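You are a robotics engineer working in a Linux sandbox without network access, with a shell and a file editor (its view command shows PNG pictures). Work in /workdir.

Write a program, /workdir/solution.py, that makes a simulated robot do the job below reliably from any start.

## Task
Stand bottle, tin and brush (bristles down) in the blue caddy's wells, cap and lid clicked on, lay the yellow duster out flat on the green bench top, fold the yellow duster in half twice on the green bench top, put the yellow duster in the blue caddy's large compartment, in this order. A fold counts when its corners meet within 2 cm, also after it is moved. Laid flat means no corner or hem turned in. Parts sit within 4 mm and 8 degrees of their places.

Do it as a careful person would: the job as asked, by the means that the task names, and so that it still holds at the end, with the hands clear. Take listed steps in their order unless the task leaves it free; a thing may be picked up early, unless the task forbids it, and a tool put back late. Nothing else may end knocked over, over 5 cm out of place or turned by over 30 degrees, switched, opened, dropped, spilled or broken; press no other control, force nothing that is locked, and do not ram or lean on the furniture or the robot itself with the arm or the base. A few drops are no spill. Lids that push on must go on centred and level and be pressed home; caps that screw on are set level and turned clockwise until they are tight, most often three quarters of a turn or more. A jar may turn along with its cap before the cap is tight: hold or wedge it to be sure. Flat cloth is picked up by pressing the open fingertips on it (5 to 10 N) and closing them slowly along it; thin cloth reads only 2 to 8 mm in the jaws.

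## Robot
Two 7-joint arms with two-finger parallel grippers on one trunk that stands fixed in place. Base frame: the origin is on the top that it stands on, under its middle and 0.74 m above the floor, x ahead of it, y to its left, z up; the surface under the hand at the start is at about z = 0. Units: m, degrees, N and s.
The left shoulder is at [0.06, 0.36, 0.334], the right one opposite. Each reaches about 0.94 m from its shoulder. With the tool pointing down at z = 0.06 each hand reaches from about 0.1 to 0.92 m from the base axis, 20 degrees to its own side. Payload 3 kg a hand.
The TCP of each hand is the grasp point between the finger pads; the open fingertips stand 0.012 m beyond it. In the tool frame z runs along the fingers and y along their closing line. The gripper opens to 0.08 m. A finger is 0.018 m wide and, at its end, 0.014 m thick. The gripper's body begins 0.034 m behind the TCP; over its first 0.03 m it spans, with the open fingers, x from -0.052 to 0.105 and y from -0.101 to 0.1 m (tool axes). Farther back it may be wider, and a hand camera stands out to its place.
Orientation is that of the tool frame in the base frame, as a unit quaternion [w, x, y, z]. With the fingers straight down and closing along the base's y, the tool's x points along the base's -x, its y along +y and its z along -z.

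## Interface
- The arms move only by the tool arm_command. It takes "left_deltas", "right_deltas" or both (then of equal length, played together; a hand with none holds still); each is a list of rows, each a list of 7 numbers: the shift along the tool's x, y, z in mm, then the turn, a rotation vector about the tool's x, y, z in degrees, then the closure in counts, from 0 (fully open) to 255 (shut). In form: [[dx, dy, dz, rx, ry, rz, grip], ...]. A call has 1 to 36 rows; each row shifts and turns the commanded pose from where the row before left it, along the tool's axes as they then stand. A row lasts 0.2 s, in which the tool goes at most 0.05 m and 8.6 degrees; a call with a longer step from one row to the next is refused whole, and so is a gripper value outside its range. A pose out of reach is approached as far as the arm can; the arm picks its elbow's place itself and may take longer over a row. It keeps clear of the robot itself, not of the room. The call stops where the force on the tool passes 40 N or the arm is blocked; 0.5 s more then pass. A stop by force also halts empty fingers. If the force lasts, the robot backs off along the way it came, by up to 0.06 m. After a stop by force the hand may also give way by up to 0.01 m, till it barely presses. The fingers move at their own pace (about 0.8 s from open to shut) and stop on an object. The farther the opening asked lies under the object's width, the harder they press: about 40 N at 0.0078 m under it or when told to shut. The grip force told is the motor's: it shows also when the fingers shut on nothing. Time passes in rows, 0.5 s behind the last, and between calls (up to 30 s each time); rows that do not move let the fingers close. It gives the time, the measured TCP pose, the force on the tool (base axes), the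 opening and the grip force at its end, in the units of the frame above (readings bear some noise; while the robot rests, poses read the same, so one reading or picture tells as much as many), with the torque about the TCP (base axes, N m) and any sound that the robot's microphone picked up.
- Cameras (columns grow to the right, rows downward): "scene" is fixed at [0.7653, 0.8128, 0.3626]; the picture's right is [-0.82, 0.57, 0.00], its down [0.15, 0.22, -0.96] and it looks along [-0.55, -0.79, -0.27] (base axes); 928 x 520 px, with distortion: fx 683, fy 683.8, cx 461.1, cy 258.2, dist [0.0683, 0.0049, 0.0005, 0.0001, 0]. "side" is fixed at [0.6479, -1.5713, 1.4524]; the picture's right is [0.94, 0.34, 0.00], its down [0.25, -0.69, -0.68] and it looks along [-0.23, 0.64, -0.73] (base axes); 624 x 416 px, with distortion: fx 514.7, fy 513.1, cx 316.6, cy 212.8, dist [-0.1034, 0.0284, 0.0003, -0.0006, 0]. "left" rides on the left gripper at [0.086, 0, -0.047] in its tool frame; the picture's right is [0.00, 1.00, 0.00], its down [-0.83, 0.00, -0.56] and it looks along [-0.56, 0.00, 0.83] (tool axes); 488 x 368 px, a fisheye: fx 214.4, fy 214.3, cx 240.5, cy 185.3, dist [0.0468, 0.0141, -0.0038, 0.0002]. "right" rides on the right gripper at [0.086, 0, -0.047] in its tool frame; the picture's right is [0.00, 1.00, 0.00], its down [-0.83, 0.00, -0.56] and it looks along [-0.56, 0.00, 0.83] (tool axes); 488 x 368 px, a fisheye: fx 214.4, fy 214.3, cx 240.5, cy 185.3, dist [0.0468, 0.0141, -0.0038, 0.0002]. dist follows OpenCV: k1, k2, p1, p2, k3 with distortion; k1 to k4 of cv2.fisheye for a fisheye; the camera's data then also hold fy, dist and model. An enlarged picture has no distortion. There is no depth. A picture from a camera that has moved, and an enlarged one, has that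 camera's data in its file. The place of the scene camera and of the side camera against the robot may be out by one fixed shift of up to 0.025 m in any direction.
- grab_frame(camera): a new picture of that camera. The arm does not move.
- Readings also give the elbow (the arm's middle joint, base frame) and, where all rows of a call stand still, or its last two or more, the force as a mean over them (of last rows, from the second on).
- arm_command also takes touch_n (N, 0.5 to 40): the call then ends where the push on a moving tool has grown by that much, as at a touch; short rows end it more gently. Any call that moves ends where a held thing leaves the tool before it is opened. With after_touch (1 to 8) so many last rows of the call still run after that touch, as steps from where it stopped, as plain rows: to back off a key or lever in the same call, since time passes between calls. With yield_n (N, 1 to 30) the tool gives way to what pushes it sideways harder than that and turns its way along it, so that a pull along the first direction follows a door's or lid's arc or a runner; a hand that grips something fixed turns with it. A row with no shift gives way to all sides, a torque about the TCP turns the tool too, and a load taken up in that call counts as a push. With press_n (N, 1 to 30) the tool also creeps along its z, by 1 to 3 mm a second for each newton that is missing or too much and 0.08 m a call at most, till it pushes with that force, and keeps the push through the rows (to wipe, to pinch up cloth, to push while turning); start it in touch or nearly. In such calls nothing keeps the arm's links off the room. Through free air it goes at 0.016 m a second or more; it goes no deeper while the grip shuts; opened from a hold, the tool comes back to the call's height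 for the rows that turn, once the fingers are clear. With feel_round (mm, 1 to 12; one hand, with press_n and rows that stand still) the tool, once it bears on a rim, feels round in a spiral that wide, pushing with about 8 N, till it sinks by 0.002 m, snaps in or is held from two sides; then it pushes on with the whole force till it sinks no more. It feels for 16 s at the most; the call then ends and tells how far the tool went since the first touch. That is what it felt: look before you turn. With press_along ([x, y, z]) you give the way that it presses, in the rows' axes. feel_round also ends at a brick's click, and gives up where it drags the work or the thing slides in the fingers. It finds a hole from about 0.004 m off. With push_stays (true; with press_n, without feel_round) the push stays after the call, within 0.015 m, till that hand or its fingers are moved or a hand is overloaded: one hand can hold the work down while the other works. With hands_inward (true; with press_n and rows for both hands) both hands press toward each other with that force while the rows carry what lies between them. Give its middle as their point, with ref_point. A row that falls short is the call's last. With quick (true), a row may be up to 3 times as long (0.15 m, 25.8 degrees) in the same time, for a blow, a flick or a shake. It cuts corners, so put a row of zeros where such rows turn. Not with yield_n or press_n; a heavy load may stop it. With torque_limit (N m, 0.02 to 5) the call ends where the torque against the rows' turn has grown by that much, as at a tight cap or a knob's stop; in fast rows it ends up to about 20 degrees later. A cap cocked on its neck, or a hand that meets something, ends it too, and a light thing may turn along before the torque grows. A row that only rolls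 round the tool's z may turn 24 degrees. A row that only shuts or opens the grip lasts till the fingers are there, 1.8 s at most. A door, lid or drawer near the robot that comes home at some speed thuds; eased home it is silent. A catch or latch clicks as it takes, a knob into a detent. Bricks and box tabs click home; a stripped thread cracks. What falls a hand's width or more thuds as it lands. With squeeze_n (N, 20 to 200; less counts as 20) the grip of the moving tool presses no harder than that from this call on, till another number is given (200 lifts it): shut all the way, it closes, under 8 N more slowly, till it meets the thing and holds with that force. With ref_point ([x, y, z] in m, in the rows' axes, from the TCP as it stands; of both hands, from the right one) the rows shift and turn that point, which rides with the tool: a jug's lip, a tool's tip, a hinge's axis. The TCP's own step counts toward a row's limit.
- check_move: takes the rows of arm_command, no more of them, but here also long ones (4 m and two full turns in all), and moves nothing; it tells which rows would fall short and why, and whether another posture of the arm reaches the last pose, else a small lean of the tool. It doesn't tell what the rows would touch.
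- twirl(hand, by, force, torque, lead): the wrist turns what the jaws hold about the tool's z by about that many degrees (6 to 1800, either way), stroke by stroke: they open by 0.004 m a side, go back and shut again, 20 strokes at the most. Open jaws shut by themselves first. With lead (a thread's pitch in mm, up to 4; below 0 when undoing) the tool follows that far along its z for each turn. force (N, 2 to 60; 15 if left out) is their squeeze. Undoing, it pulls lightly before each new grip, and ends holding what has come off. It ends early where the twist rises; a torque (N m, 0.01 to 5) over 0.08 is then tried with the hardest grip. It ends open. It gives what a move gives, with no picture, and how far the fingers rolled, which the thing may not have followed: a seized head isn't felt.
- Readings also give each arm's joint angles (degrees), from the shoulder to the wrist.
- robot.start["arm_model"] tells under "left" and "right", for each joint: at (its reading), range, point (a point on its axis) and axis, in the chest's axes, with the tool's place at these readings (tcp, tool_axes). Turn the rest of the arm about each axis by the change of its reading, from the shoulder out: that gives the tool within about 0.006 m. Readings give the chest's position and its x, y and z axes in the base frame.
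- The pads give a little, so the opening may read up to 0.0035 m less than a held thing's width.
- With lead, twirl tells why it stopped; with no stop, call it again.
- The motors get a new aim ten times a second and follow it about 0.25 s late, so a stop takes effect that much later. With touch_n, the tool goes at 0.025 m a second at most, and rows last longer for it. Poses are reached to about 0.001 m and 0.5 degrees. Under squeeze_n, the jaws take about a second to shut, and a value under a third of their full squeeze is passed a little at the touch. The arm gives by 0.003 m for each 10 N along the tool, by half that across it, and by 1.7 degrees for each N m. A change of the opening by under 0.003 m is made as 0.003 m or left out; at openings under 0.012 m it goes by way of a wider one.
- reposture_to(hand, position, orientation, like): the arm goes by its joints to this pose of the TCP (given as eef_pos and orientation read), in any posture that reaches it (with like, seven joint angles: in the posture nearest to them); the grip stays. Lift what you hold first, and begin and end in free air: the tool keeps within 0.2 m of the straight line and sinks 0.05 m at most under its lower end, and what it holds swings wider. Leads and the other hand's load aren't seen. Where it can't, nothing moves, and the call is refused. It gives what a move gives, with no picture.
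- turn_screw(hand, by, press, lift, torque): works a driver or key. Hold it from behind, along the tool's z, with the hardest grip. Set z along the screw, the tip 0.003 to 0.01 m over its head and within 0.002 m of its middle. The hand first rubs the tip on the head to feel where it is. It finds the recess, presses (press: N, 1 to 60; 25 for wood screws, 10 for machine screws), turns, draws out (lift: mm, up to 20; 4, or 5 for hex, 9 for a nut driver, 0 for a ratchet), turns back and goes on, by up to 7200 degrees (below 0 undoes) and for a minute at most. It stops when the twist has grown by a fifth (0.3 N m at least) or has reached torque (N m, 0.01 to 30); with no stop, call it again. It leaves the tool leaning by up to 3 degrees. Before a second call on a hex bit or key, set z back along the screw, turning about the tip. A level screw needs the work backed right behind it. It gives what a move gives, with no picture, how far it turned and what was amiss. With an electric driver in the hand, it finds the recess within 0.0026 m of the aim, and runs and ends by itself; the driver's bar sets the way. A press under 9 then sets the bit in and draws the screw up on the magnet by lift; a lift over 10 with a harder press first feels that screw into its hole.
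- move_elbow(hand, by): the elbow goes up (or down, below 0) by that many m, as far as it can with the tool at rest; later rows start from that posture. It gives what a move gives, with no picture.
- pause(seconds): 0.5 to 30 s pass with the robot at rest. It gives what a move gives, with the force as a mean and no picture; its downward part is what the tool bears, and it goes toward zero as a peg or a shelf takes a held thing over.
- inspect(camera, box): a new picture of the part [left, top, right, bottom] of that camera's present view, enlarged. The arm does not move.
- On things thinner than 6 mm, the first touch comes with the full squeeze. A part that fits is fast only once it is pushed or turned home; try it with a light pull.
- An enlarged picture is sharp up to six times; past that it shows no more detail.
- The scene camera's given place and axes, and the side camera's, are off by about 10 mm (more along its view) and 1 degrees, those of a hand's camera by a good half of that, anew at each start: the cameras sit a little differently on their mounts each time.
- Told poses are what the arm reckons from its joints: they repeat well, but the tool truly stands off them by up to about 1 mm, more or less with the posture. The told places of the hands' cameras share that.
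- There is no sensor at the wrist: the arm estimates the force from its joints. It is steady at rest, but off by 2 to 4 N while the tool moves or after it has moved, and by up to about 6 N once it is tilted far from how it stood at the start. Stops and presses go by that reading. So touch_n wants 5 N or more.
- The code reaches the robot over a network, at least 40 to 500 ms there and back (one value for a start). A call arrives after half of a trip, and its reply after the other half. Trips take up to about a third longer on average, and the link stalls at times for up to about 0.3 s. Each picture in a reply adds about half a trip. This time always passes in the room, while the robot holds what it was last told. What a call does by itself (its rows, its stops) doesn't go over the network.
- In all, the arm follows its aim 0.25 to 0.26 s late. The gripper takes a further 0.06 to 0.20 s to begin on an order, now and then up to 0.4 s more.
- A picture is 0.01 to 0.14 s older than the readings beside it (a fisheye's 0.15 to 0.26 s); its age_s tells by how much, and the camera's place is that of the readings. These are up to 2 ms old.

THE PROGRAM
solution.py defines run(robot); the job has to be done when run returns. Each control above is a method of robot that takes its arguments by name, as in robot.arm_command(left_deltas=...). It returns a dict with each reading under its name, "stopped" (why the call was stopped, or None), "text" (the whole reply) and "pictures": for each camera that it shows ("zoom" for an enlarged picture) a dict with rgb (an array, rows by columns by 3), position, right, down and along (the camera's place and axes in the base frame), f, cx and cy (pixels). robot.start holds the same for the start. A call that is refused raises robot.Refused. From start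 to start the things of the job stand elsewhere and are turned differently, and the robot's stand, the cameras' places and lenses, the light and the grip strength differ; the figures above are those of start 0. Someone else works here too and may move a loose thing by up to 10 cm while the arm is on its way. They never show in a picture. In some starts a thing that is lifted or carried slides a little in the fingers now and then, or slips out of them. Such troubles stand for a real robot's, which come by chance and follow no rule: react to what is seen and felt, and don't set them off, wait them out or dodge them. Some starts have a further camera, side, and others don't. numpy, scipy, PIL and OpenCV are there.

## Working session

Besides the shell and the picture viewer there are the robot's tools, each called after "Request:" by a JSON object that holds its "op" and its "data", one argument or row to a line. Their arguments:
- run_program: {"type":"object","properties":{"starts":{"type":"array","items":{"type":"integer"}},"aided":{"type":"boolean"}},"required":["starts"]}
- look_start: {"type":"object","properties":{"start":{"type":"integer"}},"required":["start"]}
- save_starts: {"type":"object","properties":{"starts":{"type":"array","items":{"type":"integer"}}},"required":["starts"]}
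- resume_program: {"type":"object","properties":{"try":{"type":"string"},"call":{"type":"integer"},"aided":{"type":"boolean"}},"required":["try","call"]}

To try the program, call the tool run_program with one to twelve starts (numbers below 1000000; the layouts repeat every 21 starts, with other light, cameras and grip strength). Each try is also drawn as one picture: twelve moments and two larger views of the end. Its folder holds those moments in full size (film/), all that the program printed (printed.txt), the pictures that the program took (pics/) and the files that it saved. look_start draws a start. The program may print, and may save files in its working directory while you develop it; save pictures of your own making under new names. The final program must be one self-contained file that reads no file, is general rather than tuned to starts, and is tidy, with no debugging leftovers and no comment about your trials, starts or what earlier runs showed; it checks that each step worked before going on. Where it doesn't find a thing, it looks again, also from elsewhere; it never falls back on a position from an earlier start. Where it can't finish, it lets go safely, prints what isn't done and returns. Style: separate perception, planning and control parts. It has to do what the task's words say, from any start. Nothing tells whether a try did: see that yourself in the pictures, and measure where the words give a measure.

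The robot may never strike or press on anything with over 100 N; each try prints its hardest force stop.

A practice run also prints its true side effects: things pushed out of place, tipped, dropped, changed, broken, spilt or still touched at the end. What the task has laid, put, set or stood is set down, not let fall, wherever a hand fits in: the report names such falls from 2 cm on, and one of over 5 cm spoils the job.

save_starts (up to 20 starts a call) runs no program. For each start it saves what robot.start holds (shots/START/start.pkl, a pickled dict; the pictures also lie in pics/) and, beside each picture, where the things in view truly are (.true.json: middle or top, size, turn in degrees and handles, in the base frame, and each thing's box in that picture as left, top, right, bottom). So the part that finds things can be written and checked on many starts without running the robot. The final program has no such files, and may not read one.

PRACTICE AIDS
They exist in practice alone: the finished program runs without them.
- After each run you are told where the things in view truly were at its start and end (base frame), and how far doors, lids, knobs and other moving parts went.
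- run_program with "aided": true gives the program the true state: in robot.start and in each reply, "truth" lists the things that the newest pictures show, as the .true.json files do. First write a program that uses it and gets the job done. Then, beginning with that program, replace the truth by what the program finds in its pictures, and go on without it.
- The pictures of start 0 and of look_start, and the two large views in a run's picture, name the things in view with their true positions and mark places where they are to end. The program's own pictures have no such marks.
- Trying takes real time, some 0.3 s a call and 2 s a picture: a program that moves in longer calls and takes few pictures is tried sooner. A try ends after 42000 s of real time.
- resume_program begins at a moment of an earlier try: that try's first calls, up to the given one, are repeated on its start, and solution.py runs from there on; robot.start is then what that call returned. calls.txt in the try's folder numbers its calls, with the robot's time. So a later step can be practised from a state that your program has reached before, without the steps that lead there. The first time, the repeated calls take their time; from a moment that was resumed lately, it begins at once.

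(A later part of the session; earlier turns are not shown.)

View /workdir/my/m1.png

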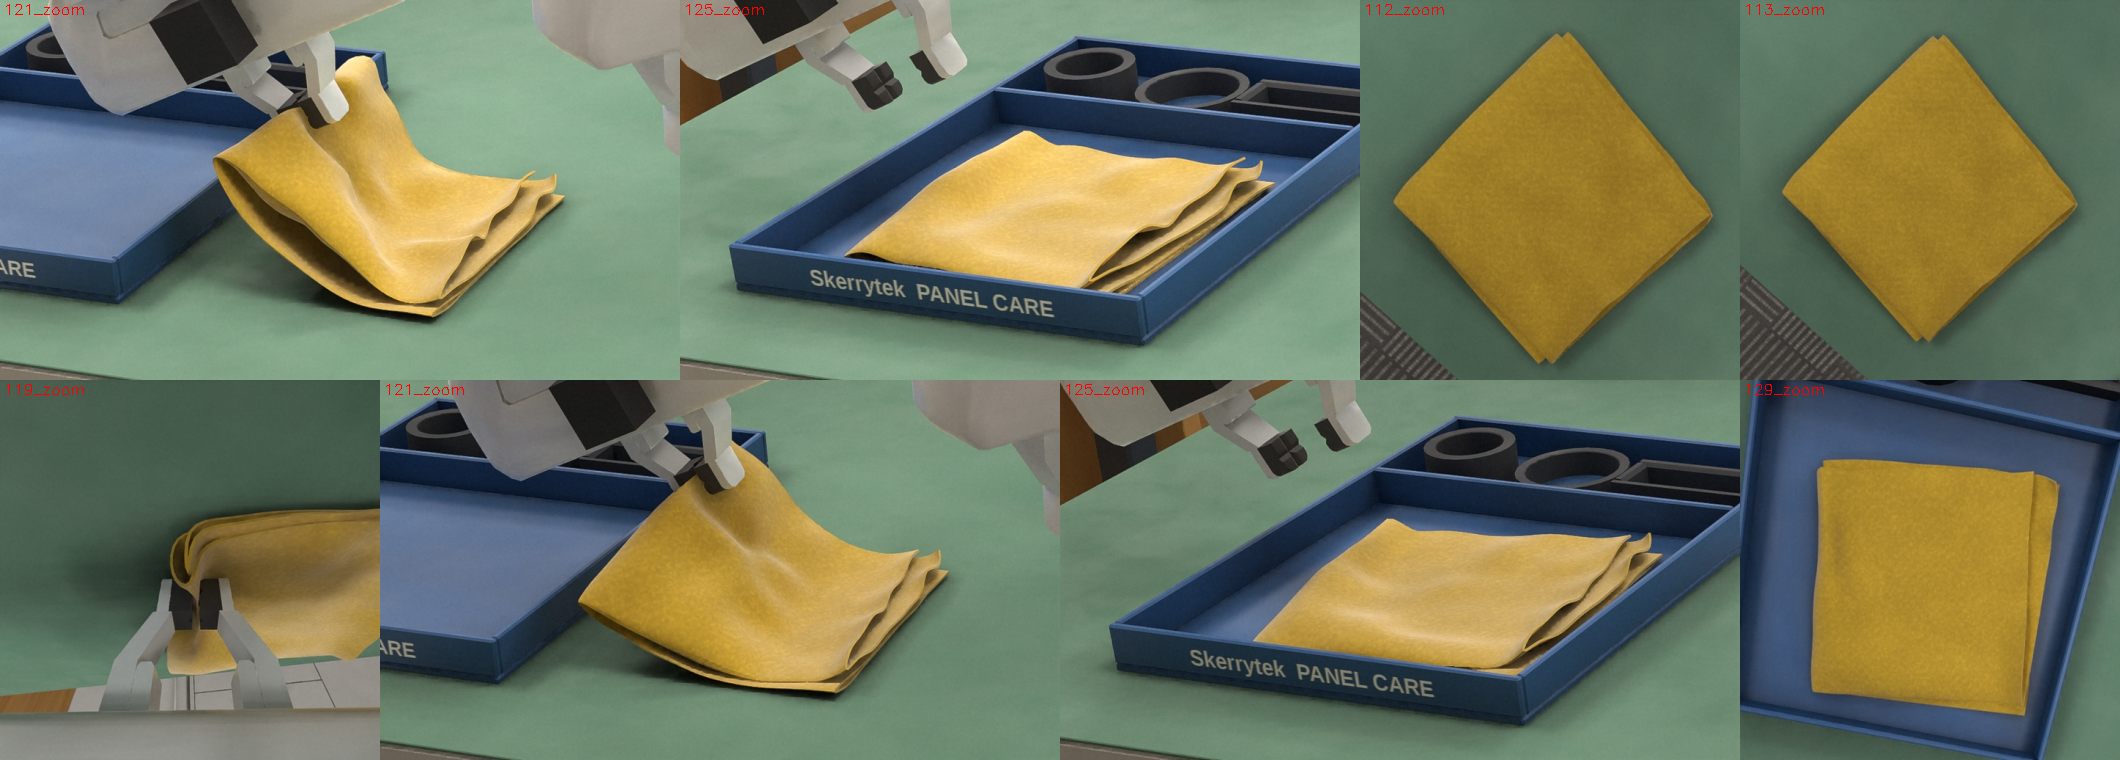

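```bash
cd /workdir; wc -l src/*.py dev/*.py | tail -70
```

```text
   148 src/a_common.py
   387 src/b_see.py
   332 src/c_plan.py
   153 src/d_control.py
   220 src/e_job.py
   140 src/f_fold.py
    15 dev/a1.py
    19 dev/a10.py
    22 dev/a11.py
    11 dev/a12.py
    17 dev/a13.py
    14 dev/a14.py
    13 dev/a15.py
    17 dev/a16.py
     7 dev/a17.py
    12 dev/a18.py
    13 dev/a2.py
     4 dev/a3.py
    28 dev/a4.py
    39 dev/a5.py
    24 dev/a6.py
    33 dev/a7.py
    12 dev/a8.py
    26 dev/a9.py
     7 dev/b1.py
    18 dev/b2.py
    16 dev/b3.py
    24 dev/cam0.py
   140 dev/clothhook.py
    51 dev/fit0.py
    55 dev/hook.py
    84 dev/lib0.py
   167 dev/lib1.py
    13 dev/mont.py
    31 dev/offline.py
    10 dev/oview.py
    37 dev/x26.py
     9 dev/x27.py
     7 dev/x29.py
    13 dev/x30.py
    20 dev/x31.py
     9 dev/x32.py
    13 dev/x33.py
    14 dev/x34.py
    20 dev/x35.py
    22 dev/x36.py
    27 dev/x37.py
    26 dev/x38.py
    21 dev/x39.py
    10 dev/x40.py
    14 dev/x41.py
    14 dev/x42.py
    18 dev/x43.py
    25 dev/x44.py
    14 dev/x45.py
    14 dev/x46.py
    13 dev/x49.py
    22 dev/x50.py
    23 dev/x51.py
     7 dev/x52.py
     7 dev/x53.py
     6 dev/x54.py
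     6 dev/x55.py
  2753 total
```

```bash
cd /workdir; cat src/a_common.py src/d_control.py
```

```text
"""Packs the panel-care kit into its caddy, then lays out, folds and stows the duster.

Everything is reckoned in the bench frame: the base frame turned so that u runs along the
bench and v across it.  Lengths are in metres, angles in degrees.
"""
from collections import namedtuple
from itertools import chain, combinations, islice, product

import cv2
import numpy as np
from scipy.spatial import cKDTree
from scipy.spatial.transform import Rotation


# ======================================================================================
# Geometry and the shapes of things
# ======================================================================================

def turn(axes, *angles):
    """Rotation matrix of successive turns about the moving axes."""
    return Rotation.from_euler(axes, angles if len(angles) > 1 else angles[0], degrees=True).as_matrix()


def heading(angle):
    return np.array([np.cos(np.radians(angle)), np.sin(np.radians(angle))])


def bearing(vector):
    return float(np.degrees(np.arctan2(vector[1], vector[0])))


def wrap(angle, about=0.0, period=360.0):
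    """The equivalent of an angle that is nearest to another."""
    return about + (angle - about + period / 2) % period - period / 2


def length(vector):
    return np.linalg.norm(vector, axis=-1)


def unit(vector):
    return vector / np.maximum(length(vector)[..., None], 1e-12)


def left_of(vector):
    """A level vector turned a quarter anticlockwise."""
    return vector @ [[0, 1], [-1, 0]]


def ring(radius, z, count=96):
    return np.column_stack([radius * heading(np.arange(count) * 360 / count).T, np.full(count, z)])


def corners(half_u, half_v, z):
    return np.array([[half_u, half_v, z], [-half_u, half_v, z], [-half_u, -half_v, z], [half_u, -half_v, z]])


def lathe(*profile):
    """Points of a round body, from (radius, height) pairs."""
    return np.vstack([ring(radius, z) for radius, z in profile])


UP = np.array([0.0, 0.0, 1.0])
TO_BENCH = turn('Z', 45)
BENCH = (-0.29, 0.89, -0.34, 0.44)          # u and v limits of the bench top
HANDS = ('left', 'right')
FINGERS_DOWN = np.diag([-1.0, 1.0, -1.0])


def on_bench(point, margin=0.0):
    return BENCH[0] + margin < point[0] < BENCH[1] - margin and BENCH[2] + margin < point[1] < BENCH[3] - margin


class Pose(namedtuple('Pose', 'u v z yaw pitch roll gap', defaults=(0.0, 0.0, 0.08))):
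    """A hand's pose.  At yaw 0 its camera is on the -u side and its jaws close along v;
    a positive pitch points the fingers toward the camera's side."""

    @property
    def point(self):
        return np.array(self[:3])

    @property
    def axes(self):
        return turn('Z', self.yaw) @ FINGERS_DOWN @ turn('XY', self.roll, self.pitch)

    def but(self, **changes):
        return self._replace(**changes)

    def shifted(self, du=0.0, dv=0.0, dz=0.0):
        return self.but(u=self.u + du, v=self.v + dv, z=self.z + dz)


class Place(namedtuple('Place', 'u v z yaw tilt roll', defaults=(0.0, 0.0, 0.0))):
    """Where a thing's own frame is: its foot's middle, and how it is turned."""

    @property
    def point(self):
        return np.array(self[:3])

    @property
    def axes(self):
        return turn('ZYX', self.yaw, self.tilt, self.roll)

    def carry(self, points):
        return self.point + np.asarray(points) @ self.axes.T

    @property
    def upright(self):
        return self.tilt == 0 and self.roll == 0


CADDY_HALF, CADDY_FLOOR, CADDY_RIM = (0.110, 0.145), 0.004, 0.023
COMPARTMENT = (0.0, 0.040)                  # middle of the large compartment, in the caddy
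BOARD_TOP = 0.008
DUSTER_SIDE = 0.296

# colour: the colour that a part is known by;  patch: points of the surface of that colour
# hull: points of the whole part;  width: across the jaws;  grip: height of the grasp point
# well: its place in the caddy;  seat: height of its foot there;  mouth: height where it enters
# host: the part that it clicks on to
Part = namedtuple('Part', 'colour patch hull width height grip well seat mouth host', defaults=(None,))

CAP_HULL = lathe((0.0125, 0.0), (0.0125, 0.0225))
LID_HULL = lathe((0.025, 0.0), (0.025, 0.0125))
BRUSH_BACK = np.vstack([corners(0.0335, 0.0095, 0.017), corners(0.035, 0.009, 0.019), corners(0.033, 0.011, 0.019),
                        corners(0.035, 0.009, 0.031), corners(0.033, 0.011, 0.031), corners(0.032, 0.008, 0.034)])
PARTS = {
    'bottle': Part('teal', lathe((0.0169, 0.0295), (0.0169, 0.0552)),
                   lathe((0.017, 0.0), (0.017, 0.063), (0.0095, 0.079), (0.005, 0.086)),
                   0.034, 0.086, 0.052, (0.074, -0.103), CADDY_FLOOR, 0.026),
    'tin': Part('cream', ring(0.0205, 0.0338), lathe((0.024, 0.0), (0.024, 0.034)),
                0.048, 0.034, 0.036, (0.012, -0.103), CADDY_FLOOR, 0.018),
    'brush': Part('wood', BRUSH_BACK, np.vstack([BRUSH_BACK, corners(0.032, 0.009, 0.0)]),
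                  0.022, 0.034, 0.034, (-0.062, -0.103), CADDY_FLOOR, 0.020),
    'cap': Part('teal', CAP_HULL, CAP_HULL, 0.026, 0.023, 0.0165, (0.074, -0.103), 0.0725, 0.090, 'bottle'),
    'lid': Part('red', LID_HULL, LID_HULL, 0.050, 0.013, 0.0160, (0.012, -0.103), 0.030, 0.038, 'tin'),
}


def seat_of(name, caddy):
    """The place where a part is to end."""
    return Place(*caddy.carry([*PARTS[name].well, PARTS[name].seat]), caddy.yaw)


def in_caddy(point, caddy, margin=0.0):
    return (np.abs((point - caddy.point) @ caddy.axes)[:2] < np.add(CADDY_HALF, margin)).all()


# ======================================================================================
# Control
# ======================================================================================

ROW_TIME = 0.2
Pace = namedtuple('Pace', 'speed spin quick')        # m/s, degrees/s, whether rows are quick ones
FAST, BRISK = Pace(0.40, 90, True), Pace(0.23, 41, False)
STEADY, GENTLE, SLOW = Pace(0.14, 41, False), Pace(0.10, 30, False), Pace(0.025, 10, False)


class Arms:
    """Moves the hands through lists of poses and keeps the newest readings."""

    def __init__(self, robot):
        self.robot = robot
        self.state = robot.start
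        self.model = robot.start['arm_model']
        self.chest = np.array(robot.start['chest position'])
        self.aim = {hand: Pose(0, 0, 0, 45, gap=self.gap(hand)) for hand in HANDS}
        self.sounds = ''

    def gap(self, hand):
        return self.state[hand + '_finger_gap']

    def force(self, hand):
        return TO_BENCH @ self.state[hand + '_contact_force']

    def shoulder(self, hand):
        return TO_BENCH @ (self.chest + self.model[hand]['point'][0])

    def elbow_is_up(self, hand):
        return self.state[hand + '_elbow'][2] > 0.58

    def pose(self, hand):
        w, x, y, z = self.state[hand + '_orientation']
        axes = TO_BENCH @ Rotation.from_quat([x, y, z, w]).as_matrix() @ FINGERS_DOWN
        yaw, roll, pitch = Rotation.from_matrix(axes).as_euler('ZXY', degrees=True)
        aim = self.aim[hand]
        return Pose(*TO_BENCH @ self.state[hand + '_eef_pos'], wrap(yaw, aim.yaw), pitch, -roll, aim.gap)

    def rows(self, paths, pace):
        """Rows that lead each hand through its poses, the hands reaching them together."""
        paths = {hand: np.array([self.pose(hand), *(path if isinstance(path, list) else [path])])
                 for hand, path in paths.items()}
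        spans = np.array([np.diff(path, axis=0) for path in paths.values()])
        times = np.maximum(length(spans[..., :3]) / pace.speed, np.abs(spans[..., 3:6]).sum(axis=-1) / pace.spin)
        counts = np.maximum(np.ceil(times.max(axis=0) / ROW_TIME - 1e-6), 1).astype(int)
        rows = {hand: [] for hand in paths}
        for hand, path in paths.items():
            for start, end, count in zip(path, path[1:], counts):
                poses = [Pose(*values) for values in np.linspace(start, end, count + 1)]
                for a, b in zip(poses, poses[1:]):
                    shift = 1000 * (b.point - a.point) @ a.axes
                    spin = Rotation.from_matrix(a.axes.T @ b.axes).as_rotvec(degrees=True)
                    rows[hand].append(np.round([*shift, *spin, 255 * np.clip(1 - end[6] / 0.08, 0, 1)], 4).tolist())
        return rows

    def play(self, rows, **options):
        """Plays rows; False if they were cut short."""
        for first in range(0, len(next(iter(rows.values()))), 36):
            self.note(self.robot.arm_command(**{hand + '_deltas': rows[hand][first:first + 36] for hand in rows},
                                             **options))
            if self.state['stopped'] or any('out of reach' in key for key in self.state):
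                return False
        return True

    def note(self, reply):
        self.state = reply
        self.sounds += str(reply.get('heard', ''))

    def move(self, paths, pace=BRISK, rest=0, **options):
        """Leads hands through poses and lets them rest for so many rows; False if stopped."""
        rows = self.rows(paths, pace)
        for hand, path in paths.items():
            rows[hand] += [[0, 0, 0, 0, 0, 0, rows[hand][-1][6]]] * rest
            self.aim[hand] = path[-1] if isinstance(path, list) else path
        return self.play(rows, **(dict(quick=True) if pace.quick else {}), **options)

    def can_move(self, paths):
        rows = self.rows(paths, Pace(0.5, 100, True))
        reply = self.robot.check_move(**{hand + '_deltas': rows[hand][:36] for hand in rows})
        return 'fall short' not in reply['text']

    def grip(self, hand, gap):
        self.move({hand: self.pose(hand).but(gap=gap)})

    def press(self, hand, force, rows, **options):
        """Presses straight down, however the hand leans."""
        pose = self.pose(hand)
        return self.move({hand: pose}, rest=rows - 1, press_n=force, press_along=(-UP @ pose.axes).tolist(), **options)

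    def pinch(self, hands, force):
        """Presses the open fingertips on cloth and closes them along it.  False if a hand got nothing."""
        paths = {}
        for hand in hands:
            pose = self.pose(hand)
            gaps = np.linspace(pose.gap, 0.015, int(max(self.aim[hand].gap for hand in hands) / 0.01) + 1)
            paths[hand] = [pose] * 3 + [pose.but(gap=gap).shifted(0.0003 * (i % 2)) for i, gap in enumerate(gaps)][1:]
        return (self.move(paths, press_n=force)
                and self.move({hand: self.pose(hand).but(gap=0.0).shifted(dz=0.001) for hand in hands})
                and self.hold_cloth(hands))

    def hold_cloth(self, hands):
        return all(self.gap(hand) > 0.0008 for hand in hands)

    def swing(self, hand, pose, joints):
        """Goes to a pose by the joints, into the posture nearest to the given one."""
        x, y, z, w = Rotation.from_matrix(TO_BENCH.T @ pose.axes).as_quat()
        try:
            self.note(self.robot.reposture_to(hand=hand, position=(pose.point @ TO_BENCH).tolist(),
                                              orientation=[w, x, y, z], like=[float(q) for q in joints]))
        except self.robot.Refused:
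            return False
        self.aim[hand] = pose.but(gap=self.aim[hand].gap)
        return not self.state['stopped']

    def swing_out(self, hand, pose, elbow=30):
        """Goes to a pose with the elbow swung outward, away from the post between the arms."""
        side = 1 if hand == 'right' else -1
        toward = bearing(pose.point - self.shoulder(hand))
        wrist = side * (toward - pose.yaw) + 0.4 * elbow
        return self.swing(hand, pose, [side * (toward - 45) - elbow, 20, elbow, 130, -0.7 * elbow, 40, wrist])


class Eye:
    """The right hand's camera."""

    def __init__(self, robot, arms):
        self.robot, self.arms = robot, arms
        self.mount, self.cast = np.zeros(6), np.zeros(2)
        self.lens = Picture(robot.start['pictures']['right'], self.mount)
        pose = arms.pose('right')
        self.offset, self.attitude = (self.lens.origin - pose.point) @ pose.axes, pose.axes.T @ self.lens.axes

    def over(self, u, v, z, yaw, pitch=20.0):
        """The hand's pose that puts the camera at a point."""
        return Pose(*(np.array([u, v, z]) - Pose(0, 0, 0, yaw, pitch).axes @ self.offset), yaw, pitch)

    def look(self):
        return Picture(self.robot.grab_frame(camera='right')['pictures']['right'], self.mount, self.cast)

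    def zoom(self, point, radius):
        """An enlarged picture of a ball about a point."""
        pose = self.arms.pose('right')
        self.lens.told_origin, self.lens.told_axes = pose.point + pose.axes @ self.offset, pose.axes @ self.attitude
        self.lens.remount(self.mount)
        size = np.array(self.lens.rgb.shape[1::-1])
        half = np.clip(np.arctan(radius / length(point - self.lens.origin)) * self.lens.focal[0], 30, 150)
        middle = np.clip(self.lens.project(np.array(point)), half, size - half)
        box = [int(x) for x in (*(middle - half), *(middle + half))]
        return Picture(self.robot.inspect(camera='right', box=box)['pictures']['zoom'], self.mount, self.cast)
```

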